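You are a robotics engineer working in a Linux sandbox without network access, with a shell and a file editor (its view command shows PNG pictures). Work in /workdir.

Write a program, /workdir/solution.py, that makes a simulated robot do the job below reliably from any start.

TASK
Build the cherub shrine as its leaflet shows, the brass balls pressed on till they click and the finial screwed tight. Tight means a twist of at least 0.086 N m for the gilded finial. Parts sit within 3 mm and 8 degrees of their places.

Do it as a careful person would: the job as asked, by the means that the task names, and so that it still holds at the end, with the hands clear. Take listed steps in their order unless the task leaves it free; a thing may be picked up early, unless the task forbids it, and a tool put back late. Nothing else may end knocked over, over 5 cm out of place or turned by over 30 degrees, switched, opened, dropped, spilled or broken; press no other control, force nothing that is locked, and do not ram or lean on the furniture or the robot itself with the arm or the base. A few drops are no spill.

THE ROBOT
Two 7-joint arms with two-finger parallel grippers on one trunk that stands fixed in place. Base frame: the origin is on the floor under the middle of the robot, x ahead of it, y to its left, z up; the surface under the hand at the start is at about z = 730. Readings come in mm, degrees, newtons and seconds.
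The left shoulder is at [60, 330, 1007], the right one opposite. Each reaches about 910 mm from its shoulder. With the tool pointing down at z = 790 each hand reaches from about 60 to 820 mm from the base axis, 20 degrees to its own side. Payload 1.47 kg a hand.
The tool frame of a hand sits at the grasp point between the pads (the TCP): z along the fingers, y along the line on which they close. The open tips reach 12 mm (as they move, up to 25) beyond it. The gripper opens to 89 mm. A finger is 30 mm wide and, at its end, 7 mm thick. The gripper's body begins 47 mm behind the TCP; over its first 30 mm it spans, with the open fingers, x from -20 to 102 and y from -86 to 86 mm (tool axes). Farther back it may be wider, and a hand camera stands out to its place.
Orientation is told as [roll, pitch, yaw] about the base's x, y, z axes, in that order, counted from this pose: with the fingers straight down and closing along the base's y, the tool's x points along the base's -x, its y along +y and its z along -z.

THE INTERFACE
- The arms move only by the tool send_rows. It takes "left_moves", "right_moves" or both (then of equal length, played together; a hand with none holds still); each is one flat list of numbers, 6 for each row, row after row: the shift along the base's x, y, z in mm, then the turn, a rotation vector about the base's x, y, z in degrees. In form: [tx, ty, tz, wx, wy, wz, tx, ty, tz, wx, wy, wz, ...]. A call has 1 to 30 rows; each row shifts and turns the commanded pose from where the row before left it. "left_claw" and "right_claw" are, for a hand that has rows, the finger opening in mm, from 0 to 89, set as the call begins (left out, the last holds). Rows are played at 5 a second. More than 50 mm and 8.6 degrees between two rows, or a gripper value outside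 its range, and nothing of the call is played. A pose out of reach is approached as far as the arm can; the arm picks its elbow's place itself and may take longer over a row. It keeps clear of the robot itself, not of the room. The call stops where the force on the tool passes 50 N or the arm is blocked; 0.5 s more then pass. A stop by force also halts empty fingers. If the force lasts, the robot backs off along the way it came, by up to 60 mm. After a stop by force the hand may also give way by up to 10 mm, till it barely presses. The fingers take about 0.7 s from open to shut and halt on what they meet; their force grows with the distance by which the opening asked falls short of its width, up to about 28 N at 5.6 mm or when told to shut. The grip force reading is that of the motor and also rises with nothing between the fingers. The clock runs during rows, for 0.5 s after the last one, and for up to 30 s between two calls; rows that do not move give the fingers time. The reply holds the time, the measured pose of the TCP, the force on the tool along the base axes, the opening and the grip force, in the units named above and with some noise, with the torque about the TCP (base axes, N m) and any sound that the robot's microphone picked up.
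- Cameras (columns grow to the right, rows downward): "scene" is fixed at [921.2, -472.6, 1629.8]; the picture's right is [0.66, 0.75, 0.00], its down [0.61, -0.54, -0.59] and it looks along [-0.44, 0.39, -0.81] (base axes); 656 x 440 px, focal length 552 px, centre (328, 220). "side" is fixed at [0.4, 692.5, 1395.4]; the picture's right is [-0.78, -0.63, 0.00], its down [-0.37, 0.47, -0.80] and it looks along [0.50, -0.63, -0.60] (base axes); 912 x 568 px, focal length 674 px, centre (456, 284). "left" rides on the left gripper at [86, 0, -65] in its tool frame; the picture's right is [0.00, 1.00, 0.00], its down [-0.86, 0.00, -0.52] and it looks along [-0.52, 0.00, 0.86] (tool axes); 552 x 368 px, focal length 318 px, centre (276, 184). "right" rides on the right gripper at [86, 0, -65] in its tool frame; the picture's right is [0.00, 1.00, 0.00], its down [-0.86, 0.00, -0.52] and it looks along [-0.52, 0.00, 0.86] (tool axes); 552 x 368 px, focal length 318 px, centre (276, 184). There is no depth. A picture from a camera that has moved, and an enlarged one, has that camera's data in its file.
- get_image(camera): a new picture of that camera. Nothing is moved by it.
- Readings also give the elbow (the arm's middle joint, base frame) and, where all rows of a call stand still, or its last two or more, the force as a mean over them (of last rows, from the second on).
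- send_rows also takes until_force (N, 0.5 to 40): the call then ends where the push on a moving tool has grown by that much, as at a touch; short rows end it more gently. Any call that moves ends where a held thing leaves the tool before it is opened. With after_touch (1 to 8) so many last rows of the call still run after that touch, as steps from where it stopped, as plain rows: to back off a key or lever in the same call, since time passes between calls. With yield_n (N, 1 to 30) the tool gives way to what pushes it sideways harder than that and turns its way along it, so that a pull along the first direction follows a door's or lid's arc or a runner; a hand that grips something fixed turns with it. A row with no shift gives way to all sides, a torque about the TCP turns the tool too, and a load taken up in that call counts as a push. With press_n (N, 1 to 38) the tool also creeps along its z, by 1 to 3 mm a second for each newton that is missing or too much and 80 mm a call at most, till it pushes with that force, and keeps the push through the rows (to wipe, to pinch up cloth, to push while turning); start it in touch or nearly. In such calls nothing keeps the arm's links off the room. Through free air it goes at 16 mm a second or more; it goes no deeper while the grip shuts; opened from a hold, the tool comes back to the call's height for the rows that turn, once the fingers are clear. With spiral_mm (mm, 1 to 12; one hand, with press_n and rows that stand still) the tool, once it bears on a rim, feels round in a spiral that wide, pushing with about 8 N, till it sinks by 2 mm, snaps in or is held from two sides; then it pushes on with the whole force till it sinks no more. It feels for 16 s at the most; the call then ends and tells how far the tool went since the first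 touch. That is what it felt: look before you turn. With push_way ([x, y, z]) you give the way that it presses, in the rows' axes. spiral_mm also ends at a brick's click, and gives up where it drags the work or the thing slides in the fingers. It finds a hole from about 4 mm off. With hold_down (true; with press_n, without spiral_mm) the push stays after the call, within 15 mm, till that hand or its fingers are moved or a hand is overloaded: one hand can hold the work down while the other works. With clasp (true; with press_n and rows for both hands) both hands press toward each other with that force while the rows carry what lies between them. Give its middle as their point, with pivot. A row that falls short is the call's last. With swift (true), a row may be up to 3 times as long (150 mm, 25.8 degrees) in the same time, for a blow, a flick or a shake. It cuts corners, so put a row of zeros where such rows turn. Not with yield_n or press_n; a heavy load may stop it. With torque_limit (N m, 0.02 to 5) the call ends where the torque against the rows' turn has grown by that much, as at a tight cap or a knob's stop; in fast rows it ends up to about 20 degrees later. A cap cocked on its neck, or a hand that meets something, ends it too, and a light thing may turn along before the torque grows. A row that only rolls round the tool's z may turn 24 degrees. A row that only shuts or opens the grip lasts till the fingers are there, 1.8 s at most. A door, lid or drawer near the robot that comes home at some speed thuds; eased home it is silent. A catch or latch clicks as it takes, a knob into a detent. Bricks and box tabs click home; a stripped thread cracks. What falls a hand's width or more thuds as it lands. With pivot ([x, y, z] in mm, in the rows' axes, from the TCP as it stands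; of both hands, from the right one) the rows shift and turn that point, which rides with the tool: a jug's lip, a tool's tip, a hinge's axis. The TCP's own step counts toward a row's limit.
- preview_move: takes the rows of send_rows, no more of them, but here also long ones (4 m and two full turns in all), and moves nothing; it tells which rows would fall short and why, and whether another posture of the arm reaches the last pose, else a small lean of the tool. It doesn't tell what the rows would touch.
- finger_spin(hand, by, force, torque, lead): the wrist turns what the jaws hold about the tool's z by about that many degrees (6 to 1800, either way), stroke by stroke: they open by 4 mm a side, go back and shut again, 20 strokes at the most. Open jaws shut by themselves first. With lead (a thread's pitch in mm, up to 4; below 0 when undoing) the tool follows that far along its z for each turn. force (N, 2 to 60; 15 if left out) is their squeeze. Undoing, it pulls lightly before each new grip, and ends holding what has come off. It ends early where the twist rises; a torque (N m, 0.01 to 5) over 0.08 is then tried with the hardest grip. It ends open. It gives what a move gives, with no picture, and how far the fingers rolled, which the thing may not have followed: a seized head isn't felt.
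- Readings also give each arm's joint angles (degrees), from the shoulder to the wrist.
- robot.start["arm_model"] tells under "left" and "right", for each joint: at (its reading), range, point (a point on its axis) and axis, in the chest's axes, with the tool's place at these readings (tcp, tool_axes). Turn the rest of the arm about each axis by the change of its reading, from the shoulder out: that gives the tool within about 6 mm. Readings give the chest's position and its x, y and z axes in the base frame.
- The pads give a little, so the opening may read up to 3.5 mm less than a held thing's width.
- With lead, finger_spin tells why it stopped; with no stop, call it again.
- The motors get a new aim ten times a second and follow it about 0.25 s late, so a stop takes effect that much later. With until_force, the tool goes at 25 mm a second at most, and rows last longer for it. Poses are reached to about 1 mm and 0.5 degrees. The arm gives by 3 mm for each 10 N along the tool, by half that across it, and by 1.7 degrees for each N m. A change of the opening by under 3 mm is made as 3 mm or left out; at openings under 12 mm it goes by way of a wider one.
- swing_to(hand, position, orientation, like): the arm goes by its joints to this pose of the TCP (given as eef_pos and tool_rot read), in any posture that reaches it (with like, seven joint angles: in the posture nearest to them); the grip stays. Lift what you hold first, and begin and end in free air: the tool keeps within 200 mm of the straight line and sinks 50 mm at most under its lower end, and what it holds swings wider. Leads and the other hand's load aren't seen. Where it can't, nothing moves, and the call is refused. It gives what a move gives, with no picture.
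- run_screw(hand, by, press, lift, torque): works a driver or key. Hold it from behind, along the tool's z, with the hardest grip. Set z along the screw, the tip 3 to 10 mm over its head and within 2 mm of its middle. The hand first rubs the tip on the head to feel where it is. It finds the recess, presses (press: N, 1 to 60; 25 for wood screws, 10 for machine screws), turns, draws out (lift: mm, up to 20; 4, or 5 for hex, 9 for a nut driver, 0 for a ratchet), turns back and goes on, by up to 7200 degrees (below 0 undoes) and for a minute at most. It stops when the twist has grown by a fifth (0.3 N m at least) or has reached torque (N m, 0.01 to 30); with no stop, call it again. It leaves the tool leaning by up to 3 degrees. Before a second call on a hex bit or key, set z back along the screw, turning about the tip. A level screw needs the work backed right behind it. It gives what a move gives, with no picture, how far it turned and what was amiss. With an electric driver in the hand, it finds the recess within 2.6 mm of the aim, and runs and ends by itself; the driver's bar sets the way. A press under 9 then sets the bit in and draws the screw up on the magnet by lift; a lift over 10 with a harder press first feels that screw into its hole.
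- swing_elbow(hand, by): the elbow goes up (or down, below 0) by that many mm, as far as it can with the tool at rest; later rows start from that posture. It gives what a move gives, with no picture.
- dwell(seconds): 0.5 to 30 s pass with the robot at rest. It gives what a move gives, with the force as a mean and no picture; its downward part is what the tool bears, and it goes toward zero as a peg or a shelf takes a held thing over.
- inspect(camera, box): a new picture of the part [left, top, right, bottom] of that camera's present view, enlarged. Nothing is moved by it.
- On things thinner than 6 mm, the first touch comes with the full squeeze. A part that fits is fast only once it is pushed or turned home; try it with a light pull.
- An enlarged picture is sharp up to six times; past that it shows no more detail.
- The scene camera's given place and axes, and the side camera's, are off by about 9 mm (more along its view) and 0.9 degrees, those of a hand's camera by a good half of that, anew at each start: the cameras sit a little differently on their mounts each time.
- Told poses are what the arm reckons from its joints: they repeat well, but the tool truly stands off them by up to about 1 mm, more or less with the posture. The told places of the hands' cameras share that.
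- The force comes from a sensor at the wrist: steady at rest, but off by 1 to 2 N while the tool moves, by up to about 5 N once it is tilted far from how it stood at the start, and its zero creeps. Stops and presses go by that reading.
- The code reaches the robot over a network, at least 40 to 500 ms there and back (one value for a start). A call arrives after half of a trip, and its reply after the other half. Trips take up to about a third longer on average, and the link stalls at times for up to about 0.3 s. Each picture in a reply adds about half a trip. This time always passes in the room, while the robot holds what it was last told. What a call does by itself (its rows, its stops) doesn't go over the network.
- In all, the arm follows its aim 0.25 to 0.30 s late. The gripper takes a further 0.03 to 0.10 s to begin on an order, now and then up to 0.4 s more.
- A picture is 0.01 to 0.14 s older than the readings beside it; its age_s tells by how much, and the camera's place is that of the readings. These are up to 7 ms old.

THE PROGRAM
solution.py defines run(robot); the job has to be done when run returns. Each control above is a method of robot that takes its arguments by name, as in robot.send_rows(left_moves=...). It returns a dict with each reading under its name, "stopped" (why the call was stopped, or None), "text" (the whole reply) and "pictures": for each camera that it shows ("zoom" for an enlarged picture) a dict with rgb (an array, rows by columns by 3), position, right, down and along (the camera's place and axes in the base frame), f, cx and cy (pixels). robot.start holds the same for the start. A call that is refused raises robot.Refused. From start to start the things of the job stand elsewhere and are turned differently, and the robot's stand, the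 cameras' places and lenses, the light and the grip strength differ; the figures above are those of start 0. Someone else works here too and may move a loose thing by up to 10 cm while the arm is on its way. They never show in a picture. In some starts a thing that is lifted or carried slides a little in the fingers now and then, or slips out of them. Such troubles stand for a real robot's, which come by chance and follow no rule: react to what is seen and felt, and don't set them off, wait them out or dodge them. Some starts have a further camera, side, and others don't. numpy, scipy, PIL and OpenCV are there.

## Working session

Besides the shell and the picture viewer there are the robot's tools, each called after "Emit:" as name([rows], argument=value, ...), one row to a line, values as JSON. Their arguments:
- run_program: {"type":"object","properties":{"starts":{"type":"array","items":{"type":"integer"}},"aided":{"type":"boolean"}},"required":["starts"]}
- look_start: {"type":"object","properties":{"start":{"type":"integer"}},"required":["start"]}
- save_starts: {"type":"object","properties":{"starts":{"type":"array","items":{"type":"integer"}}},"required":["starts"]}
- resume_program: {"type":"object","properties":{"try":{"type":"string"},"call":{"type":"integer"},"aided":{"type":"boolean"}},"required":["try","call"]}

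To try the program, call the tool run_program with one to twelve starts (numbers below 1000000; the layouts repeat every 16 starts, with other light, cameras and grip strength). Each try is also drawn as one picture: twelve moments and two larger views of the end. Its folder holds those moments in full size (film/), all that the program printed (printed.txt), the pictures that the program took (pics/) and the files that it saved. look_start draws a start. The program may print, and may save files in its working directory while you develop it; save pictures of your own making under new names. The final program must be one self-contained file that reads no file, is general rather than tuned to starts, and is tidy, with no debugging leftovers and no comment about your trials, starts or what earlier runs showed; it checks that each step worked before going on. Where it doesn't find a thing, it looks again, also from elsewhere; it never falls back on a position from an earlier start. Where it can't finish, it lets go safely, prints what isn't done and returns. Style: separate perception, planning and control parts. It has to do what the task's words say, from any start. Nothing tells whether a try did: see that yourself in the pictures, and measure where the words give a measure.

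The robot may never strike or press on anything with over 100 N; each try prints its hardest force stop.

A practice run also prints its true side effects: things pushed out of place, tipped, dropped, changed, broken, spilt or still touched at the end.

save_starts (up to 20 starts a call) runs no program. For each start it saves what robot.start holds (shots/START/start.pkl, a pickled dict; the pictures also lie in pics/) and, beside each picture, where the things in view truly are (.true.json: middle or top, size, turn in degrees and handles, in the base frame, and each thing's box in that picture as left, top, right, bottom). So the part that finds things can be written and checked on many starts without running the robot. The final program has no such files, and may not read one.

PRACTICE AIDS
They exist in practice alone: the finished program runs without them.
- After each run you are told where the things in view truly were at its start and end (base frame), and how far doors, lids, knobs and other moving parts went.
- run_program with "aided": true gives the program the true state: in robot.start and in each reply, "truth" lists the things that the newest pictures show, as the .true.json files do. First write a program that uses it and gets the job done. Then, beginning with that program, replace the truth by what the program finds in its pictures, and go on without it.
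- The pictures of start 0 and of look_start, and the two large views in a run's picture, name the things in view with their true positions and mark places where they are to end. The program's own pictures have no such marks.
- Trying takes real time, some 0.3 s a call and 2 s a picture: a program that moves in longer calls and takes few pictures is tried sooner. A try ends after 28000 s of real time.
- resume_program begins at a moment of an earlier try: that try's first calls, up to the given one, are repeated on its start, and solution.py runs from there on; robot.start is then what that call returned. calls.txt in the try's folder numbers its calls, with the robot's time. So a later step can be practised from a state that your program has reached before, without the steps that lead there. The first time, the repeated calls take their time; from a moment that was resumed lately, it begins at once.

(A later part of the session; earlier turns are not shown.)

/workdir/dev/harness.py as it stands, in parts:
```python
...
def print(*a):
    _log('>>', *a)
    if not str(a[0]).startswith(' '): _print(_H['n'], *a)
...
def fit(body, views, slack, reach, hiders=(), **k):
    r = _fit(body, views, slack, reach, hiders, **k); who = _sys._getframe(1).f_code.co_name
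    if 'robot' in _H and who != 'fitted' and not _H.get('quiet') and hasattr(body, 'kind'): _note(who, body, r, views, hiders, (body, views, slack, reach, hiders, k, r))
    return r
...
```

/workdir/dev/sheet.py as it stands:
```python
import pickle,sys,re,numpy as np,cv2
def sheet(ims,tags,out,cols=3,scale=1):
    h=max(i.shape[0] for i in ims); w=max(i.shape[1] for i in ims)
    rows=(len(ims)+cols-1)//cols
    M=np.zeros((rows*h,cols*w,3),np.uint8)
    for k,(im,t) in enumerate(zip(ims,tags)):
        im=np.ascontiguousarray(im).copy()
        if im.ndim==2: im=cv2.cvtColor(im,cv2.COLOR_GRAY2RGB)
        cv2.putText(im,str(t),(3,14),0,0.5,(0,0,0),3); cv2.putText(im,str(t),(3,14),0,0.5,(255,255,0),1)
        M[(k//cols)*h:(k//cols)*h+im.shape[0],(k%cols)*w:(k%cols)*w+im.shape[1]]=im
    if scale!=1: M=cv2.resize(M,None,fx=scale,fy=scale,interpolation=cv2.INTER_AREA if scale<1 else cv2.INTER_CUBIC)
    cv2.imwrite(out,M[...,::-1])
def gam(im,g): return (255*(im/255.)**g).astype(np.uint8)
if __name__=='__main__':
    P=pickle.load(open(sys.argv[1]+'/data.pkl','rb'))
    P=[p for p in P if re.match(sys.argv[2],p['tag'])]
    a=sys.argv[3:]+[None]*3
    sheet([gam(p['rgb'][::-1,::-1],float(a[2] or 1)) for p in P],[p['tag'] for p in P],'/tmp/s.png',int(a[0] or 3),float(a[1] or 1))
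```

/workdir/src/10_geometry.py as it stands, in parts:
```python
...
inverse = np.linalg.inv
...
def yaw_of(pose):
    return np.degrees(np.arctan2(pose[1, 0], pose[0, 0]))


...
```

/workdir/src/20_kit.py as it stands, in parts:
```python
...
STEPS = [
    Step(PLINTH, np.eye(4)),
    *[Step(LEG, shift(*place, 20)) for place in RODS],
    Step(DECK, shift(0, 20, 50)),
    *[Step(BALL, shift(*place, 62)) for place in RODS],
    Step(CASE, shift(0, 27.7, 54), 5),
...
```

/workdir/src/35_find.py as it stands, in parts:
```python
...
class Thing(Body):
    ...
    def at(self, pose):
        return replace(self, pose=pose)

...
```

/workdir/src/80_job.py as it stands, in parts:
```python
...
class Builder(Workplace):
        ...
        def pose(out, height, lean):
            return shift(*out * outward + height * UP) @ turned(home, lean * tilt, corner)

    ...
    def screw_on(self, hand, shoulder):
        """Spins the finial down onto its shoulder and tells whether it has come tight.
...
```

Emit:
run_program(starts=[110,111,112,113,114,115,116,117,118,119,120,121])

```text
start 110: the program ran to its end; ended at 998 s after 596 calls; force stops 0; side effects: none; picture: runs/056_start110/film.png
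truly, at the start (base frame, mm): black plinth middle [396.0, 18.0, 777.0], turned 13.0 degrees; turned leg middle [564.0, 194.0, 757.0], turned -23.0 degrees; turned leg middle [355.0, 306.0, 757.0], turned -47.0 degrees; turned leg middle [339.0, 156.0, 757.0], turned -133.0 degrees; turned leg middle [427.0, 145.0, 757.0], turned -96.0 degrees; black deck middle [514.0, 337.0, 757.0], turned 93.0 degrees; gilded timer case middle [602.0, 335.0, 816.0], turned -90.0 degrees; cherub panel middle [617.0, -250.0, 807.0], turned -90.0 degrees; resin wing middle [610.0, -122.0, 775.0], turned -90.0 degrees; candle cup middle [421.0, -338.0, 742.0], turned -45.0 degrees; little candle middle [478.0, -360.0, 754.0], turned 18.0 degrees; resin wing middle [540.0, -122.0, 775.0], turned -90.0 degrees; candle cup middle [642.0, -34.0, 753.0], turned 92.0 degrees; little candle middle [532.0, -179.0, 766.0], turned 89.0 degrees; halo cog middle [612.0, 145.0, 748.0], turned 159.0 degrees; oval medallion middle [540.0, -240.0, 764.0], turned -90.0 degrees
truly, at the end (base frame, mm): black plinth middle [396.0, 17.0, 777.0], turned 13.0 degrees; turned leg middle [466.0, 23.0, 777.0], turned 81.0 degrees; turned leg middle [454.0, 81.0, 777.0], turned -122.0 degrees; turned leg middle [317.0, 51.0, 777.0], turned -162.0 degrees; turned leg middle [330.0, -8.0, 777.0], turned 70.0 degrees; black deck middle [391.0, 37.0, 807.0], turned 13.0 degrees; gilded timer case middle [389.0, 45.0, 870.0], turned 14.0 degrees; cherub panel middle [398.0, 9.0, 861.0], turned 13.0 degrees; resin wing middle [305.0, 28.0, 913.0], turned -166.0 degrees; candle cup middle [471.0, -15.0, 773.0], turned -45.0 degrees; little candle middle [471.0, -15.0, 797.0], turned 33.0 degrees; resin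 wing middle [472.0, 69.0, 913.0], turned 14.0 degrees; candle cup middle [342.0, -44.0, 773.0], turned 153.0 degrees; little candle middle [342.0, -44.0, 797.0], turned 89.0 degrees; halo cog middle [390.0, 44.0, 927.0], turned 160.0 degrees; oval medallion middle [407.0, -33.0, 775.0], turned 13.0 degrees
The shrine is built.

start 111: the program ran to its end; ended at 1138 s after 672 calls; force stops 0; side effects: none; picture: runs/056_start111/film.png
truly, at the start (base frame, mm): black plinth middle [487.0, -61.0, 777.0], turned 180.0 degrees; turned leg middle [334.0, 126.0, 740.0], turned 90.0 degrees; turned leg middle [344.0, 76.0, 740.0], turned 88.0 degrees; turned leg middle [435.0, 236.0, 757.0], turned 141.0 degrees; turned leg middle [551.0, 363.0, 740.0], turned -2.0 degrees; black deck middle [530.0, 175.0, 757.0], turned -90.0 degrees; gilded timer case middle [684.0, 276.0, 816.0], turned -22.0 degrees; cherub panel middle [667.0, -350.0, 807.0], turned -90.0 degrees; resin wing middle [660.0, -222.0, 775.0], turned -90.0 degrees; candle cup middle [652.0, -435.0, 742.0], turned -84.0 degrees; little candle middle [507.0, -449.0, 737.0], turned 0.0 degrees; resin wing middle [590.0, -222.0, 775.0], turned -90.0 degrees; candle cup middle [405.0, -262.0, 753.0], turned 88.0 degrees; little candle middle [463.0, -380.0, 766.0], turned -149.0 degrees; halo cog middle [640.0, 110.0, 748.0], turned -90.0 degrees; oval medallion middle [590.0, -340.0, 764.0], turned -90.0 degrees
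truly, at the end (base frame, mm): black plinth middle [487.0, -61.0, 777.0], turned 180.0 degrees; turned leg middle [558.0, -51.0, 777.0], turned 49.0 degrees; turned leg middle [418.0, -51.0, 777.0], turned 94.0 degrees; turned leg middle [558.0, -111.0, 777.0], turned 97.0 degrees; black deck middle [487.0, -81.0, 807.0], turned -180.0 degrees; gilded timer case middle [487.0, -89.0, 870.0], turned -179.0 degrees; cherub panel middle [487.0, -51.0, 861.0], turned -180.0 degrees; resin wing middle [573.0, -90.0, 913.0], turned 1.0 degrees; candle cup middle [422.0, -12.0, 773.0], turned 96.0 degrees; little candle middle [422.0, -13.0, 797.0], turned -30.0 degrees; resin wing middle [401.0, -96.0, 913.0], turned -179.0 degrees; candle cup middle [554.0, -13.0, 773.0], turned 117.0 degrees; little candle middle [554.0, -13.0, 797.0], turned 16.0 degrees; halo cog middle [487.0, -89.0, 927.0], turned -134.0 degrees; oval medallion middle [488.0, -9.0, 775.0], turned -180.0 degrees; brass ball middle [557.0, -111.0, 815.0], turned -103.0 degrees
Step 19: the candle needed a closer look.
The shrine is built.

start 112: the program ran to its end; ended at 1446 s after 749 calls; force stops 0; side effects: none; picture: runs/056_start112/film.png
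truly, at the start (base frame, mm): black plinth middle [530.0, -47.0, 777.0], turned -27.0 degrees; turned leg middle [350.0, -2.0, 757.0], turned -106.0 degrees; turned leg middle [401.0, 126.0, 757.0], turned 95.0 degrees; turned leg middle [485.0, 315.0, 757.0], turned 76.0 degrees; turned leg middle [287.0, 326.0, 740.0], turned 85.0 degrees; black deck middle [458.0, 214.0, 757.0], turned 164.0 degrees; gilded timer case middle [636.0, 278.0, 816.0], turned -100.0 degrees; cherub panel middle [608.0, -349.0, 807.0], turned -91.0 degrees; resin wing middle [603.0, -221.0, 775.0], turned -91.0 degrees; candle cup middle [565.0, -245.0, 753.0], turned 52.0 degrees; little candle middle [345.0, -230.0, 766.0], turned 93.0 degrees; resin wing middle [533.0, -220.0, 775.0], turned -91.0 degrees; candle cup middle [378.0, -85.0, 753.0], turned -155.0 degrees; little candle middle [519.0, -403.0, 766.0], turned 27.0 degrees; halo cog middle [618.0, 161.0, 748.0], turned 108.0 degrees; oval medallion middle [531.0, -338.0, 764.0], turned -91.0 degrees
truly, at the end (base frame, mm): black plinth middle [530.0, -48.0, 777.0], turned -27.0 degrees; turned leg middle [463.0, -24.0, 777.0], turned 164.0 degrees; turned leg middle [490.0, 29.0, 777.0], turned 125.0 degrees; turned leg middle [615.0, -35.0, 777.0], turned -59.0 degrees; turned leg middle [588.0, -89.0, 777.0], turned -148.0 degrees; black deck middle [539.0, -30.0, 807.0], turned -27.0 degrees; gilded timer case middle [542.0, -22.0, 870.0], turned -26.0 degrees; cherub panel middle [525.0, -55.0, 861.0], turned -27.0 degrees; resin wing middle [466.0, 19.0, 913.0], turned 154.0 degrees; candle cup middle [450.0, -60.0, 773.0], turned -84.0 degrees; little candle middle [450.0, -60.0, 797.0], turned 154.0 degrees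; resin wing middle [621.0, -56.0, 913.0], turned -26.0 degrees; candle cup middle [567.0, -120.0, 773.0], turned -80.0 degrees; little candle middle [568.0, -120.0, 797.0], turned 26.0 degrees; halo cog middle [542.0, -22.0, 927.0], turned 6.0 degrees; oval medallion middle [507.0, -94.0, 775.0], turned -27.0 degrees
The shrine is built.

start 113: the program ran to its end; ended at 1344 s after 638 calls; force stops 0; side effects: none; picture: runs/056_start113/film.png
truly, at the start (base frame, mm): black plinth middle [525.0, 50.0, 777.0], turned -90.0 degrees; turned leg middle [539.0, 387.0, 757.0], turned -4.0 degrees; turned leg middle [440.0, 404.0, 757.0], turned -154.0 degrees; turned leg middle [372.0, 104.0, 757.0], turned -66.0 degrees; turned leg middle [573.0, 212.0, 757.0], turned -30.0 degrees; black deck middle [446.0, 289.0, 757.0], turned 10.0 degrees; gilded timer case middle [634.0, 394.0, 816.0], turned 62.0 degrees; cherub panel middle [617.0, -250.0, 807.0], turned -90.0 degrees; resin wing middle [610.0, -122.0, 775.0], turned -90.0 degrees; candle cup middle [611.0, -346.0, 742.0], turned 98.0 degrees; little candle middle [346.0, -170.0, 766.0], turned -178.0 degrees; resin wing middle [540.0, -122.0, 775.0], turned -90.0 degrees; candle cup middle [391.0, -1.0, 753.0], turned 172.0 degrees; little candle middle [466.0, -137.0, 766.0], turned 149.0 degrees; halo cog middle [632.0, 161.0, 748.0], turned 159.0 degrees; oval medallion middle [540.0, -240.0, 764.0], turned -90.0 degrees
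truly, at the end (base frame, mm): black plinth middle [522.0, 50.0, 777.0], turned -90.0 degrees; turned leg middle [513.0, -21.0, 777.0], turned 93.0 degrees; turned leg middle [572.0, 120.0, 777.0], turned 146.0 degrees; turned leg middle [573.0, -20.0, 777.0], turned -155.0 degrees; turned leg middle [512.0, 120.0, 777.0], turned -105.0 degrees; black deck middle [542.0, 50.0, 807.0], turned -89.0 degrees; gilded timer case middle [550.0, 50.0, 870.0], turned -88.0 degrees; cherub panel middle [513.0, 50.0, 861.0], turned -89.0 degrees; resin wing middle [550.0, 136.0, 913.0], turned 92.0 degrees; candle cup middle [473.0, 115.0, 773.0], turned 47.0 degrees; little candle middle [474.0, -16.0, 797.0], turned 92.0 degrees; resin wing middle [558.0, -36.0, 913.0], turned -88.0 degrees; candle cup middle [474.0, -16.0, 773.0], turned -69.0 degrees; little candle middle [473.0, 116.0, 797.0], turned -166.0 degrees; halo cog middle [550.0, 50.0, 927.0], turned 53.0 degrees; oval medallion middle [470.0, 49.0, 775.0], turned -90.0 degrees
The shrine is built.

start 114: the program ran to its end; ended at 1189 s after 695 calls; force stops 0; side effects: none; picture: runs/056_start114/film.png
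truly, at the start (base frame, mm): black plinth middle [475.0, -100.0, 777.0], turned -90.0 degrees; turned leg middle [342.0, -36.0, 757.0], turned -154.0 degrees; turned leg middle [429.0, 247.0, 757.0], turned -162.0 degrees; turned leg middle [289.0, -44.0, 757.0], turned 175.0 degrees; turned leg middle [309.0, 305.0, 740.0], turned -7.0 degrees; black deck middle [324.0, 97.0, 757.0], turned 175.0 degrees; gilded timer case middle [599.0, 206.0, 816.0], turned 100.0 degrees; cherub panel middle [567.0, -400.0, 807.0], turned -90.0 degrees; resin wing middle [560.0, -272.0, 775.0], turned -90.0 degrees; candle cup middle [448.0, -504.0, 742.0], turned 99.0 degrees; little candle middle [333.0, -378.0, 766.0], turned -18.0 degrees; resin wing middle [490.0, -272.0, 775.0], turned -90.0 degrees; candle cup middle [629.0, -446.0, 742.0], turned 32.0 degrees; little candle middle [341.0, -101.0, 766.0], turned 8.0 degrees; halo cog middle [354.0, 244.0, 748.0], turned 175.0 degrees; oval medallion middle [490.0, -390.0, 764.0], turned -90.0 degrees
truly, at the end (base frame, mm): black plinth middle [475.0, -100.0, 777.0], turned -90.0 degrees; turned leg middle [524.0, -171.0, 777.0], turned 70.0 degrees; turned leg middle [465.0, -30.0, 777.0], turned -84.0 degrees; turned leg middle [525.0, -31.0, 777.0], turned 115.0 degrees; turned leg middle [464.0, -170.0, 777.0], turned 86.0 degrees; black deck middle [495.0, -100.0, 807.0], turned -90.0 degrees; gilded timer case middle [503.0, -100.0, 870.0], turned -89.0 degrees; cherub panel middle [466.0, -100.0, 861.0], turned -90.0 degrees; resin wing middle [505.0, -14.0, 913.0], turned 91.0 degrees; candle cup middle [427.0, -34.0, 773.0], turned 10.0 degrees; little candle middle [427.0, -167.0, 797.0], turned 162.0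 degrees; resin wing middle [509.0, -186.0, 913.0], turned -89.0 degrees; candle cup middle [426.0, -167.0, 773.0], turned -132.0 degrees; little candle middle [428.0, -34.0, 797.0], turned -51.0 degrees; halo cog middle [503.0, -100.0, 927.0], turned 145.0 degrees; oval medallion middle [423.0, -100.0, 775.0], turned -90.0 degrees
Step 1: the fingers missed the leg.
The shrine is built.

start 115: the program ran to its end; ended at 1426 s after 874 calls; force stops 0; side effects: none; picture: runs/056_start115/film.png
truly, at the start (base frame, mm): black plinth middle [575.0, 50.0, 777.0], turned -90.0 degrees; turned leg middle [400.0, 467.0, 740.0], turned 177.0 degrees; turned leg middle [404.0, 361.0, 757.0], turned -43.0 degrees; turned leg middle [346.0, 110.0, 740.0], turned 89.0 degrees; turned leg middle [376.0, 201.0, 757.0], turned 137.0 degrees; black deck middle [495.0, 417.0, 757.0], turned -88.0 degrees; gilded timer case middle [815.0, 352.0, 755.0], turned 79.0 degrees; cherub panel middle [667.0, -250.0, 807.0], turned -90.0 degrees; resin wing middle [660.0, -122.0, 775.0], turned -90.0 degrees; candle cup middle [481.0, -220.0, 753.0], turned -33.0 degrees; little candle middle [416.0, -200.0, 766.0], turned 165.0 degrees; resin wing middle [590.0, -122.0, 775.0], turned -90.0 degrees; candle cup middle [466.0, -349.0, 742.0], turned 28.0 degrees; little candle middle [647.0, -354.0, 737.0], turned -180.0 degrees; halo cog middle [376.0, 281.0, 748.0], turned -108.0 degrees; oval medallion middle [590.0, -240.0, 764.0], turned -90.0 degrees
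truly, at the end (base frame, mm): black plinth middle [574.0, 50.0, 777.0], turned -90.0 degrees; turned leg middle [565.0, 120.0, 777.0], turned -94.0 degrees; turned leg middle [624.0, 120.0, 777.0], turned -147.0 degrees; turned leg middle [565.0, -20.0, 777.0], turned -93.0 degrees; turned leg middle [625.0, -20.0, 777.0], turned 166.0 degrees; black deck middle [594.0, 50.0, 807.0], turned -89.0 degrees; gilded timer case middle [603.0, 51.0, 870.0], turned -89.0 degrees; cherub panel middle [565.0, 49.0, 861.0], turned -89.0 degrees; resin wing middle [610.0, -35.0, 913.0], turned -89.0 degrees; candle cup middle [526.0, 116.0, 773.0], turned -47.0 degrees; little candle middle [526.0, 115.0, 797.0], turned 0.0 degrees; resin wing middle [603.0, 137.0, 913.0], turned 91.0 degrees; candle cup middle [527.0, -16.0, 773.0], turned -48.0 degrees; little candle middle [527.0, -17.0, 797.0], turned 105.0 degrees; halo cog middle [602.0, 50.0, 927.0], turned 61.0 degrees; oval medallion middle [522.0, 50.0, 775.0], turned -90.0 degrees
Step 10: the timer case slipped out of the fingers.
Step 14: the cog slipped out of the fingers.
The shrine is built.

start 116: the program ran to its end; ended at 1146 s after 655 calls; force stops 0; side effects: none; picture: runs/056_start116/film.png
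truly, at the start (base frame, mm): black plinth middle [620.0, -19.0, 777.0], turned -169.0 degrees; turned leg middle [656.0, 394.0, 741.0], turned 3.0 degrees; turned leg middle [443.0, 237.0, 740.0], turned 90.0 degrees; turned leg middle [601.0, 159.0, 757.0], turned -171.0 degrees; turned leg middle [477.0, 282.0, 757.0], turned 1.0 degrees; black deck middle [591.0, 299.0, 757.0], turned -8.0 degrees; gilded timer case middle [738.0, 199.0, 816.0], turned -1.0 degrees; cherub panel middle [767.0, -300.0, 807.0], turned -90.0 degrees; resin wing middle [760.0, -172.0, 775.0], turned -90.0 degrees; candle cup middle [798.0, -175.0, 753.0], turned -127.0 degrees; little candle middle [630.0, -206.0, 766.0], turned -23.0 degrees; resin wing middle [690.0, -172.0, 775.0], turned -90.0 degrees; candle cup middle [549.0, -411.0, 742.0], turned 100.0 degrees; little candle middle [510.0, -195.0, 766.0], turned 80.0 degrees; halo cog middle [790.0, 90.0, 748.0], turned 83.0 degrees; oval medallion middle [690.0, -290.0, 764.0], turned -90.0 degrees
truly, at the end (base frame, mm): black plinth middle [619.0, -18.0, 777.0], turned -169.0 degrees; turned leg middle [686.0, 6.0, 777.0], turned -152.0 degrees; turned leg middle [549.0, -22.0, 777.0], turned -94.0 degrees; turned leg middle [698.0, -53.0, 777.0], turned -155.0 degrees; turned leg middle [560.0, -81.0, 777.0], turned -164.0 degrees; black deck middle [624.0, -37.0, 807.0], turned -168.0 degrees; gilded timer case middle [626.0, -45.0, 870.0], turned -168.0 degrees; cherub panel middle [618.0, -8.0, 861.0], turned -169.0 degrees; resin wing middle [543.0, -67.0, 913.0], turned -168.0 degrees; candle cup middle [545.0, 16.0, 773.0], turned 114.0 degrees; little candle middle [545.0, 16.0, 797.0], turned 142.0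 degrees; resin wing middle [711.0, -29.0, 913.0], turned 12.0 degrees; candle cup middle [675.0, 42.0, 773.0], turned -20.0 degrees; little candle middle [675.0, 42.0, 797.0], turned -145.0 degrees; halo cog middle [626.0, -45.0, 927.0], turned 69.0 degrees; oval medallion middle [609.0, 33.0, 775.0], turned -168.0 degrees
The shrine is built.

start 117: the program ran to its end; ended at 1289 s after 742 calls; force stops 0; side effects: none; picture: runs/056_start117/film.png
truly, at the start (base frame, mm): black plinth middle [606.0, 28.0, 777.0], turned -10.0 degrees; turned leg middle [703.0, 243.0, 757.0], turned -168.0 degrees; turned leg middle [696.0, 197.0, 757.0], turned -44.0 degrees; turned leg middle [450.0, 99.0, 757.0], turned 73.0 degrees; turned leg middle [397.0, 408.0, 757.0], turned 30.0 degrees; black deck middle [513.0, 308.0, 757.0], turned -15.0 degrees; gilded timer case middle [591.0, 540.0, 755.0], turned -174.0 degrees; cherub panel middle [667.0, -250.0, 807.0], turned -90.0 degrees; resin wing middle [660.0, -122.0, 775.0], turned -90.0 degrees; candle cup middle [418.0, -37.0, 753.0], turned 135.0 degrees; little candle middle [558.0, -82.0, 766.0], turned 56.0 degrees; resin wing middle [590.0, -122.0, 775.0], turned -90.0 degrees; candle cup middle [426.0, 35.0, 753.0], turned -63.0 degrees; little candle middle [602.0, -293.0, 766.0], turned 7.0 degrees; halo cog middle [377.0, 177.0, 748.0], turned 85.0 degrees; oval medallion middle [590.0, -240.0, 764.0], turned -90.0 degrees
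truly, at the end (base frame, mm): black plinth middle [606.0, 29.0, 777.0], turned -10.0 degrees; turned leg middle [535.0, 31.0, 777.0], turned 177.0 degrees; turned leg middle [684.0, 66.0, 777.0], turned -29.0 degrees; turned leg middle [546.0, 90.0, 777.0], turned 72.0 degrees; turned leg middle [674.0, 7.0, 777.0], turned 29.0 degrees; black deck middle [609.0, 49.0, 807.0], turned -10.0 degrees; gilded timer case middle [611.0, 56.0, 870.0], turned -10.0 degrees; cherub panel middle [592.0, -25.0, 788.0], turned -9.0 degrees; resin wing middle [660.0, -122.0, 775.0], turned -90.0 degrees; candle cup middle [418.0, -37.0, 753.0], turned 135.0 degrees; little candle middle [536.0, -156.0, 749.0], turned -17.0 degrees; resin wing middle [590.0, -122.0, 775.0], turned -90.0 degrees; candle cup middle [426.0, 35.0, 753.0], turned -63.0 degrees; little candle middle [602.0, -293.0, 766.0], turned 7.0 degrees; halo cog middle [377.0, 177.0, 748.0], turned 85.0 degrees; oval medallion middle [590.0, -240.0, 764.0], turned -90.0 degrees
Step 10: the timer case slipped out of the fingers.
Step 11: the cherub panel slipped out of the fingers.
Step 11: the fingers missed the cherub panel.
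Step 11: the fingers missed the cherub panel.
Step 11: the fingers missed the cherub panel.
Step 11: the fingers missed the cherub panel.
Step 11: the fingers missed the cherub panel.
Step 11: the fingers missed the cherub panel.
Step 11: the fingers missed the cherub panel.
Step 11: the fingers missed the cherub panel.
Step 11: the fingers missed the cherub panel.
Step 11: the fingers missed the cherub panel.
Not done: seating the cherub panel, seating the wing, seating the wing, seating the cog, seating the finial, seating the cup, seating the cup, seating the candle, seating the candle, seating the medallion.

start 118: the program ran to its end; ended at 1055 s after 640 calls; force stops 0; side effects: none; picture: runs/056_start118/film.png
truly, at the start (base frame, mm): black plinth middle [525.0, -48.0, 777.0], turned -91.0 degrees; turned leg middle [333.0, 286.0, 757.0], turned 115.0 degrees; turned leg middle [558.0, 356.0, 740.0], turned 177.0 degrees; turned leg middle [347.0, 239.0, 757.0], turned 64.0 degrees; turned leg middle [374.0, -33.0, 757.0], turned 125.0 degrees; black deck middle [483.0, 178.0, 757.0], turned -91.0 degrees; gilded timer case middle [592.0, 182.0, 816.0], turned -107.0 degrees; cherub panel middle [613.0, -349.0, 807.0], turned -91.0 degrees; resin wing middle [608.0, -221.0, 775.0], turned -91.0 degrees; candle cup middle [411.0, -294.0, 753.0], turned -134.0 degrees; little candle middle [626.0, -98.0, 766.0], turned 28.0 degrees; resin wing middle [538.0, -220.0, 775.0], turned -91.0 degrees; candle cup middle [410.0, -219.0, 753.0], turned -13.0 degrees; little candle middle [574.0, -167.0, 766.0], turned 63.0 degrees; halo cog middle [476.0, 315.0, 748.0], turned -142.0 degrees; oval medallion middle [536.0, -338.0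, 764.0], turned -91.0 degrees
truly, at the end (base frame, mm): black plinth middle [523.0, -47.0, 777.0], turned -91.0 degrees; turned leg middle [574.0, 23.0, 777.0], turned 71.0 degrees; turned leg middle [513.0, -117.0, 777.0], turned -63.0 degrees; turned leg middle [573.0, -117.0, 777.0], turned 4.0 degrees; turned leg middle [514.0, 23.0, 777.0], turned 126.0 degrees; black deck middle [543.0, -46.0, 807.0], turned -90.0 degrees; gilded timer case middle [551.0, -46.0, 870.0], turned -89.0 degrees; cherub panel middle [514.0, -46.0, 861.0], turned -90.0 degrees; resin wing middle [554.0, 41.0, 913.0], turned 91.0 degrees; candle cup middle [476.0, 20.0, 773.0], turned -119.0 degrees; little candle middle [476.0, 20.0, 797.0], turned -106.0 degrees; resin wing middle [557.0, -132.0, 913.0], turned -89.0 degrees; candle cup middle [474.0, -112.0, 773.0], turned -163.0 degrees; little candle middle [475.0, -112.0, 797.0], turned -41.0 degrees; halo cog middle [551.0, -45.0, 927.0], turned 144.0 degrees; oval medallion middle [471.0, -46.0, 775.0], turned -91.0 degrees
The shrine is built.

start 119: the program ran to its end; ended at 1522 s after 852 calls; force stops 0; side effects: none; picture: runs/056_start119/film.png
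truly, at the start (base frame, mm): black plinth middle [475.0, -50.0, 777.0], turned -90.0 degrees; turned leg middle [330.0, 239.0, 757.0], turned 88.0 degrees; turned leg middle [564.0, 105.0, 757.0], turned 173.0 degrees; turned leg middle [496.0, 349.0, 740.0], turned -6.0 degrees; turned leg middle [297.0, 96.0, 757.0], turned 22.0 degrees; black deck middle [430.0, 175.0, 757.0], turned -90.0 degrees; gilded timer case middle [573.0, 281.0, 816.0], turned -73.0 degrees; cherub panel middle [567.0, -350.0, 807.0], turned -90.0 degrees; resin wing middle [560.0, -222.0, 775.0], turned -90.0 degrees; candle cup middle [541.0, -451.0, 742.0], turned -177.0 degrees; little candle middle [345.0, -238.0, 766.0], turned 34.0 degrees; resin wing middle [490.0, -222.0, 775.0], turned -90.0 degrees; candle cup middle [368.0, -434.0, 742.0], turned -140.0 degrees; little candle middle [437.0, -453.0, 737.0], turned 0.0 degrees; halo cog middle [590.0, -22.0, 748.0], turned -173.0 degrees; oval medallion middle [490.0, -340.0, 764.0], turned -90.0 degrees
truly, at the end (base frame, mm): black plinth middle [475.0, -49.0, 777.0], turned -90.0 degrees; turned leg middle [465.0, 21.0, 777.0], turned -107.0 degrees; turned leg middle [525.0, 21.0, 777.0], turned 8.0 degrees; turned leg middle [465.0, -119.0, 777.0], turned 163.0 degrees; turned leg middle [525.0, -119.0, 777.0], turned 38.0 degrees; black deck middle [495.0, -49.0, 807.0], turned -89.0 degrees; gilded timer case middle [503.0, -48.0, 870.0], turned -88.0 degrees; cherub panel middle [465.0, -49.0, 861.0], turned -89.0 degrees; resin wing middle [504.0, 38.0, 913.0], turned 92.0 degrees; candle cup middle [426.0, 17.0, 773.0], turned 108.0 degrees; little candle middle [426.0, 17.0, 797.0], turned -145.0 degrees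; resin wing middle [509.0, -134.0, 913.0], turned -88.0 degrees; candle cup middle [427.0, -115.0, 773.0], turned 85.0 degrees; little candle middle [427.0, -115.0, 797.0], turned 75.0 degrees; halo cog middle [503.0, -48.0, 927.0], turned 40.0 degrees; oval medallion middle [423.0, -49.0, 775.0], turned -90.0 degrees
Step 4: the leg slipped out of the fingers.
Step 11: the cherub panel slipped out of the fingers.
Step 19: the candle needed a closer look.
The shrine is built.

start 120: the program ran to its end; ended at 1149 s after 660 calls; force stops 0; side effects: none; picture: runs/056_start120/film.png
truly, at the start (base frame, mm): black plinth middle [472.0, 100.0, 777.0], turned -89.0 degrees; turned leg middle [313.0, 464.0, 757.0], turned 88.0 degrees; turned leg middle [368.0, 146.0, 757.0], turned -175.0 degrees; turned leg middle [274.0, 177.0, 757.0], turned 131.0 degrees; turned leg middle [281.0, 108.0, 757.0], turned 108.0 degrees; black deck middle [424.0, 324.0, 757.0], turned -89.0 degrees; gilded timer case middle [556.0, 434.0, 816.0], turned 31.0 degrees; cherub panel middle [567.0, -199.0, 807.0], turned -89.0 degrees; resin wing middle [559.0, -71.0, 775.0], turned -89.0 degrees; candle cup middle [337.0, -301.0, 741.0], turned 178.0 degrees; little candle middle [301.0, -35.0, 766.0], turned 171.0 degrees; resin wing middle [489.0, -72.0, 775.0], turned -89.0 degrees; candle cup middle [357.0, -92.0, 753.0], turned -6.0 degrees; little candle middle [333.0, -198.0, 766.0], turned 20.0 degrees; halo cog middle [508.0, 236.0, 748.0], turned -166.0 degrees; oval medallion middle [490.0, -190.0, 764.0], turned -89.0 degrees
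truly, at the end (base frame, mm): black plinth middle [472.0, 100.0, 777.0], turned -89.0 degrees; turned leg middle [463.0, 29.0, 777.0], turned -166.0 degrees; turned leg middle [523.0, 30.0, 777.0], turned 155.0 degrees; turned leg middle [521.0, 170.0, 777.0], turned -79.0 degrees; turned leg middle [461.0, 170.0, 777.0], turned 33.0 degrees; black deck middle [492.0, 100.0, 807.0], turned -89.0 degrees; gilded timer case middle [500.0, 100.0, 870.0], turned -88.0 degrees; cherub panel middle [463.0, 99.0, 861.0], turned -88.0 degrees; resin wing middle [500.0, 186.0, 913.0], turned 92.0 degrees; candle cup middle [425.0, 33.0, 773.0], turned 160.0 degrees; little candle middle [423.0, 165.0, 797.0], turned 50.0 degrees; resin wing middle [507.0, 14.0, 913.0], turned -88.0 degrees; candle cup middle [423.0, 165.0, 773.0], turned 53.0 degrees; little candle middle [425.0, 33.0, 797.0], turned -55.0 degrees; halo cog middle [499.0, 100.0, 927.0], turned -29.0 degrees; oval medallion middle [420.0, 100.0, 775.0], turned -90.0 degrees
Step 17: the left hand was held up.
The shrine is built.

start 121: the program ran to its end; ended at 1150 s after 693 calls; force stops 0; side effects: none; picture: runs/056_start121/film.png
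truly, at the start (base frame, mm): black plinth middle [475.0, 100.0, 777.0], turned -90.0 degrees; turned leg middle [287.0, 330.0, 757.0], turned 112.0 degrees; turned leg middle [588.0, 251.0, 757.0], turned 100.0 degrees; turned leg middle [374.0, 138.0, 757.0], turned 167.0 degrees; turned leg middle [303.0, 282.0, 757.0], turned -13.0 degrees; black deck middle [430.0, 325.0, 757.0], turned -90.0 degrees; gilded timer case middle [592.0, 445.0, 816.0], turned 135.0 degrees; cherub panel middle [567.0, -200.0, 807.0], turned -90.0 degrees; resin wing middle [560.0, -72.0, 775.0], turned -90.0 degrees; candle cup middle [302.0, -75.0, 753.0], turned -76.0 degrees; little candle middle [586.0, -27.0, 766.0], turned -40.0 degrees; resin wing middle [490.0, -72.0, 775.0], turned -90.0 degrees; candle cup middle [331.0, -208.0, 753.0], turned -112.0 degrees; little candle middle [540.0, -291.0, 754.0], turned 121.0 degrees; halo cog middle [532.0, 322.0, 748.0], turned 119.0 degrees; oval medallion middle [490.0, -190.0, 764.0], turned -90.0 degrees
truly, at the end (base frame, mm): black plinth middle [475.0, 100.0, 777.0], turned -90.0 degrees; turned leg middle [465.0, 170.0, 777.0], turned 156.0 degrees; turned leg middle [525.0, 170.0, 777.0], turned 103.0 degrees; turned leg middle [525.0, 30.0, 777.0], turned 62.0 degrees; turned leg middle [465.0, 30.0, 777.0], turned 33.0 degrees; black deck middle [495.0, 100.0, 807.0], turned -89.0 degrees; gilded timer case middle [503.0, 100.0, 870.0], turned -89.0 degrees; cherub panel middle [466.0, 100.0, 861.0], turned -89.0 degrees; resin wing middle [504.0, 186.0, 913.0], turned 91.0 degrees; candle cup middle [427.0, 33.0, 773.0], turned 105.0 degrees; little candle middle [426.0, 165.0, 797.0], turned 156.0 degrees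; resin wing middle [509.0, 14.0, 913.0], turned -89.0 degrees; candle cup middle [427.0, 165.0, 773.0], turned 8.0 degrees; little candle middle [428.0, 34.0, 797.0], turned -15.0 degrees; halo cog middle [503.0, 100.0, 927.0], turned 91.0 degrees; oval medallion middle [423.0, 100.0, 775.0], turned -90.0 degrees
Step 2: the leg slipped out of the fingers.
The shrine is built.
```

```bash
cd /workdir
ls runs/056_start113 runs/056_start113/film; ls runs/056_start113/pics | tail -5; tail -3 runs/056_start113/calls.txt | cut -c1-300; grep -n finger_spin runs/056_start113/calls.txt | cut -c1-300
```

```text
runs/056_start113:
calls.txt
film
film.png
pics
printed.txt
solution.py

runs/056_start113/film:
00_0s.png
01_35s.png
02_71s.png
03_157s.png
04_221s.png
05_310s.png
06_431s.png
07_596s.png
08_781s.png
09_994s.png
10_1162s.png
11_1344s.png
669_zoom.png
673_zoom.json
673_zoom.png
694_zoom.json
694_zoom.png
636 1338.7 s inspect
637 1341.4 s swing_to
638 1343.6 s swing_to
496:496 994.4 s finger_spin
498:498 1046.9 s finger_spin
500:500 1094.5 s finger_spin
```

View /workdir/runs/056_start113/film.png

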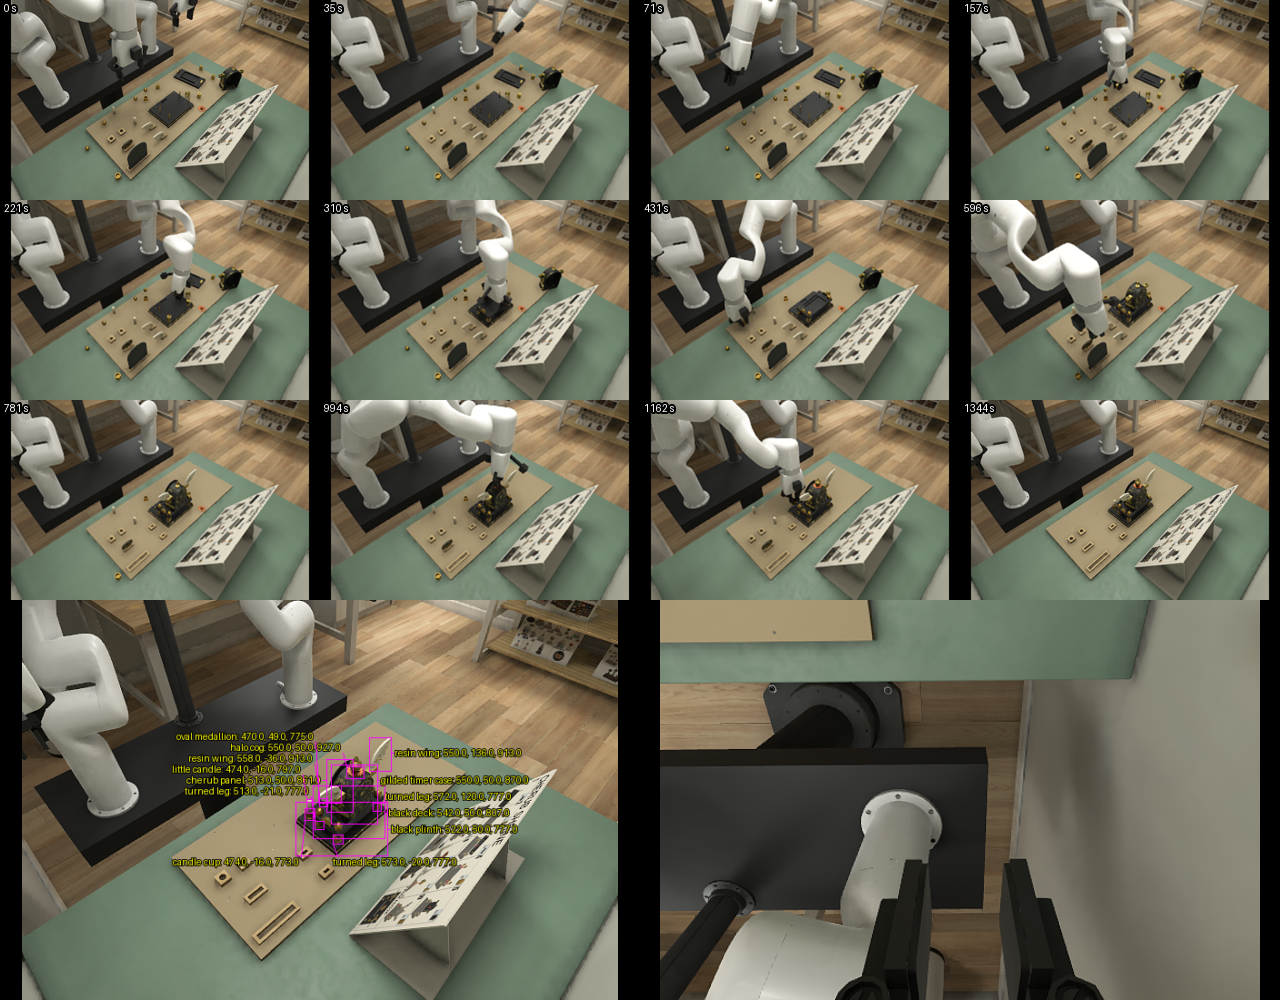

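```bash
cd /workdir/dev; cat > /tmp/x.py <<'E'
from lib import *
for d in sorted(glob.glob('/workdir/runs/053_start*')+glob.glob('/workdir/runs/048_start*')[:6]):
    out=[]
    for f in sorted(glob.glob(d+'/ck/*_insert.pkl')):
        b=ld(f)[0]; S=b.scene.shrine
        if len(S) in (11,12,13,14,15):
            rel=lambda k:(yaw_of(inverse(S[0].pose)@S[k].pose))
            out.append('%d: %.1f/%.1f'%(len(S),rel(5),rel(10)))
    # after the finial: fit the case in the later wide views
    last=sorted(glob.glob(d+'/ck/*_insert.pkl'))[-1]; sc=ld(last)[0].scene; n0=int(sorted(glob.glob(d+'/ck/*screw_on.pkl'))[-1].split('/')[-1][:4]); aft=[]
    for f in sorted(glob.glob(d+'/fits/*follow_host_plinth.pkl')):
        if int(f.split('/')[-1][:4])>n0:
            body,views,slack,reach,hiders,k,r=ld(f)
            if reach!=1: continue
            for kk in (5,10):
                t=sc.shrine[kk].at(r.pose@STEPS[kk].seat); R=fit(t,views,[1.5,1.5,0,0,0,2],2,[h for h in hiders if getattr(h,'kind',0) is not t.kind],count=500)
                aft.append('%.1f%s'%(yaw_of(inverse(r.pose)@R.pose),'/' if kk==5 else ' '))
    print(d[-12:],*out,'| after',''.join(aft))
E
python3 - < /tmp/x.py
```

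```text
/048_start86 11: -0.3/-0.3 12: -0.3/-0.3 13: -0.3/-0.8 14: -0.3/-0.2 15: -0.3/-0.8 | after 
/048_start89 11: 0.4/0.9 12: 0.4/0.5 13: 0.4/1.0 14: 0.4/0.5 15: 0.4/0.6 | after 
/048_start91 11: 0.1/0.1 12: 0.1/0.4 13: 0.1/0.5 14: 0.1/0.2 15: 0.1/-0.0 | after 
/048_start94 11: -0.1/-0.1 12: -0.1/0.8 13: -0.1/0.2 14: -0.1/-0.1 15: -0.1/0.1 | after 
/048_start96 11: 0.3/0.0 12: 0.1/0.1 13: 0.1/-0.5 14: 0.1/-0.7 15: 0.1/-0.3 | after 
/048_start97 11: 0.2/0.5 12: 0.2/0.9 13: 0.2/0.3 14: 0.2/0.8 15: 0.2/0.6 | after 
053_start100 11: -0.2/-0.3 12: -0.2/0.2 13: -0.2/-0.0 14: -0.2/0.8 15: -0.2/0.8 | after 
053_start101 11: 0.2/0.2 12: 0.2/0.1 13: 0.2/-0.2 14: 0.2/0.2 15: 0.2/0.3 | after 
053_start102 11: 0.2/0.7 12: 0.2/0.1 13: 0.2/0.0 14: 0.2/0.5 15: 0.2/0.2 | after 
053_start103 11: 0.1/0.5 12: 0.1/0.7 13: 0.1/0.6 14: 0.1/1.0 15: 0.1/0.7 | after 
053_start104 11: -0.2/-0.2 12: -0.2/0.0 13: -0.2/-0.0 14: -0.2/0.2 15: -0.2/-0.5 | after 
053_start105 11: 0.2/0.5 12: 0.2/0.4 13: 0.2/0.3 14: 0.2/-0.6 15: 0.2/-0.8 | after 
053_start106 11: -0.4/-0.5 12: -0.4/-0.2 13: -0.4/-0.3 14: -0.4/-0.5 15: -0.4/-0.4 | after 
053_start107 11: 0.1/-0.0 12: -0.0/0.2 13: -0.0/0.1 14: -0.0/0.2 15: -0.0/0.3 | after 
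053_start108 11: 0.2/0.1 12: 0.2/-0.1 13: 0.2/-0.3 14: 0.2/0.3 15: 0.2/0.2 | after 
053_start109 11: -0.4/-0.6 12: -0.4/0.1 13: -0.4/-0.5 14: -0.4/0.1 15: -0.4/-0.6 | after 
/053_start98 11: 0.1/0.2 12: 0.1/0.6 13: 0.1/0.2 14: 0.1/0.0 15: 0.1/0.3 | after 
/053_start99 11: 0.3/0.3 12: 0.3/0.1 13: 0.3/-0.8 14: 0.3/0.0 15: 0.3/0.3 | after 
```

```bash
cd /workdir/dev; ls ../runs/053_start100/fits | tail -32 | grep pkl; ls ../runs/053_start100/ck | tail -24 | tr '\n' ' '; grep -n -B3 -A3 finger_spin ../runs/053_start100/log.txt | cut -c1-330
```

```text
0651_246_fit_held_candle.pkl
0652_247_<genexpr>_cup.pkl
0652_248_<genexpr>_cup.pkl
0655_249_fit_held_candle.pkl
0655_250_<genexpr>_cup.pkl
0660_251_glance_at_candle.pkl
0665_252_pick_medallion.pkl
0674_253_<genexpr>_plinth.pkl
0674_254_<genexpr>_plinth.pkl
0675_255_fit_held_medallion.pkl
0675_256_fit_held_medallion.pkl
0675_257_fit_held_medallion.pkl
0675_258_fit_held_medallion.pkl
0680_259_fit_held_medallion.pkl
0680_260_<genexpr>_plinth.pkl
0685_261_glance_at_medallion.pkl
0488_do.pkl 0503_do.pkl 0513_seat.pkl 0522_insert.pkl 0525_screw_on.pkl 0532_do.pkl 0539_recover.pkl 0553_stock.pkl 0562_do.pkl 0562_fallen.pkl 0570_seat.pkl 0579_insert.pkl 0586_do.pkl 0595_seat.pkl 0604_insert.pkl 0610_do.pkl 0621_seat.pkl 0631_insert.pkl 0636_do.pkl 0645_seat.pkl 0655_insert.pkl 0660_do.pkl 0669_seat.pkl 0680_insert.pkl 815-525 t865/1508 r send_rows {moves: 2x[0.0 0.0 0.0 0.0 0.0 0.0] claw: 36.6} -> [626.7 -45.6 966.5] [0.0 4.6 -74.7] F[0.2 0.0 -0.1] g36.8  
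816-CK 525 screw_on
817-526 t866/1509 r send_rows {until_force: 6 moves: 1x[-0.3 1.5 -2.3 -4.4 -1.2 0.0]} -> [626.8 -46.3 963.8] [0.0 0.4 -74.9] F[-0.2 -0.8 -0.4] g36.8  
818:527 t918/1680 r finger_spin {by: 800 torque: 0.1 lead: 1} -> [625.2 -44.5 962.4] [-0.2 0.2 -155.1] F[0.1 -0.5 0.1] g38.4  fingers rolled: 800.0 strokes: 6
819-528 t919/1682 r send_rows {until_force: 6 moves: 1x[1.2 0.4 -0.4 -0.3 0.1 0.0]} -> [625.9 -43.9 962.2] [-0.2 0.1 -155.1] F[0.1 -0.3 0.0] g38.4  
820:529 t969/1856 r finger_spin {by: 800 torque: 0.1 lead: 1} -> [624.5 -43.7 960.5] [-0.5 0.0 124.3] F[0.0 -0.4 0.0] g38.4  fingers rolled: 800.0 strokes: 6
821-530 t970/1857 r send_rows {until_force: 6 moves: 1x[1.9 -0.4 -0.7 -0.3 0.4 0.0]} -> [625.9 -44.3 959.4] [0.0 0.0 124.2] F[-0.1 -0.6 -0.3] g38.4  
822:531 t1015/2023 r finger_spin {by: 800 torque: 0.1 lead: 1} -> [625.9 -45.4 957.0] [0.5 0.3 154.3] F[-0.4 -0.8 -0.1] g38.4 T[0.13 -0.05 -0.02] fingers rolled: 544.0 strokes: 5 stopped: the twist at the wrist rose to the torque asked for
823-532 t1017/2026 r send_rows {moves: 6x[-0.1 0.7 70.0 0.0 0.0 0.0]} -> [626.0 -44.6 1026.5] [0.5 0.3 154.3] F[-0.2 -0.3 -0.2] g38.4  
824-CK 532 do cup
825-MOVE right cup [549, -411, 742] up1.0 s0.65 -> [674.  41. 774.] cost 9.6 w 22 lean 7.0 7.0
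```

```bash
cd /workdir/dev; sed -i 's/\*follow_host_plinth.pkl/*genexpr*_plinth.pkl/' /tmp/x.py; python3 - < /tmp/x.py | sed 's/11: .* 14:/14:/'
```

```text
/048_start86 14: -0.3/-0.2 15: -0.3/-0.8 | after 0.3/-0.0 0.5/0.0 0.4/-0.0 0.4/1.4 0.4/-0.0 
/048_start89 14: 0.4/0.5 15: 0.4/0.6 | after 0.2/0.0 0.8/0.0 0.6/0.0 0.5/0.0 0.8/-0.0 
/048_start91 14: 0.1/0.2 15: 0.1/-0.0 | after 0.3/0.0 -2.3/0.0 0.5/0.0 2.4/-0.0 -1.0/1.3 
/048_start94 14: -0.1/-0.1 15: -0.1/0.1 | after -0.8/0.0 -1.7/0.0 -0.5/0.0 -0.6/0.0 0.0/0.0 -0.2/-0.7 -0.1/-0.2 
/048_start96 14: 0.1/-0.7 15: 0.1/-0.3 | after -0.3/-0.0 1.0/0.0 -0.3/-0.0 -0.3/0.0 -0.5/-0.0 
/048_start97 14: 0.2/0.8 15: 0.2/0.6 | after 0.1/0.0 0.5/-0.0 0.5/-0.0 0.4/-0.0 0.6/0.3 
053_start100 14: -0.2/0.8 15: -0.2/0.8 | after 1.1/-0.0 0.7/0.0 0.5/0.0 0.2/-0.0 0.4/-1.1 
053_start101 14: 0.2/0.2 15: 0.2/0.3 | after -0.4/0.5 0.3/0.0 0.3/-0.0 0.3/-0.0 -0.4/0.0 
053_start102 14: 0.2/0.5 15: 0.2/0.2 | after 0.7/-0.0 0.6/-0.0 0.4/-0.0 0.7/1.4 0.5/0.0 
053_start103 14: 0.1/1.0 15: 0.1/0.7 | after 0.4/0.0 3.4/0.0 0.5/0.0 0.4/0.0 0.5/0.0 
053_start104 14: -0.2/0.2 15: -0.2/-0.5 | after -0.4/0.0 3.0/-0.0 -0.1/0.0 0.1/-0.0 0.1/-0.0 
053_start105 14: 0.2/-0.6 15: 0.2/-0.8 | after 0.0/0.0 0.4/-0.0 0.4/0.0 0.6/-0.0 0.4/-0.0 
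053_start106 14: -0.4/-0.5 15: -0.4/-0.4 | after 0.2/-0.0 -0.1/0.0 0.5/0.0 0.4/0.0 0.2/-0.0 
053_start107 14: -0.0/0.2 15: -0.0/0.3 | after 0.3/0.0 0.6/0.0 0.5/0.0 0.6/-0.0 -0.4/0.0 0.1/0.5 0.5/-1.1 -0.0/-1.1 0.5/2.1 -0.4/-1.3 
053_start108 14: 0.2/0.3 15: 0.2/0.2 | after -0.0/0.0 0.0/-0.0 -0.1/-0.0 -0.1/0.0 -1.6/-0.0 
053_start109 14: -0.4/0.1 15: -0.4/-0.6 | after 0.2/0.0 0.7/0.0 0.4/0.0 0.6/0.0 0.7/0.0 
/053_start98 14: 0.1/0.0 15: 0.1/0.3 | after 0.4/-0.0 0.4/0.0 0.3/0.0 0.5/-0.0 0.6/0.0 
/053_start99 14: 0.3/0.0 15: 0.3/0.3 | after 0.4/0.0 0.6/0.0 0.2/0.0 0.5/0.0 -0.2/0.9 
```

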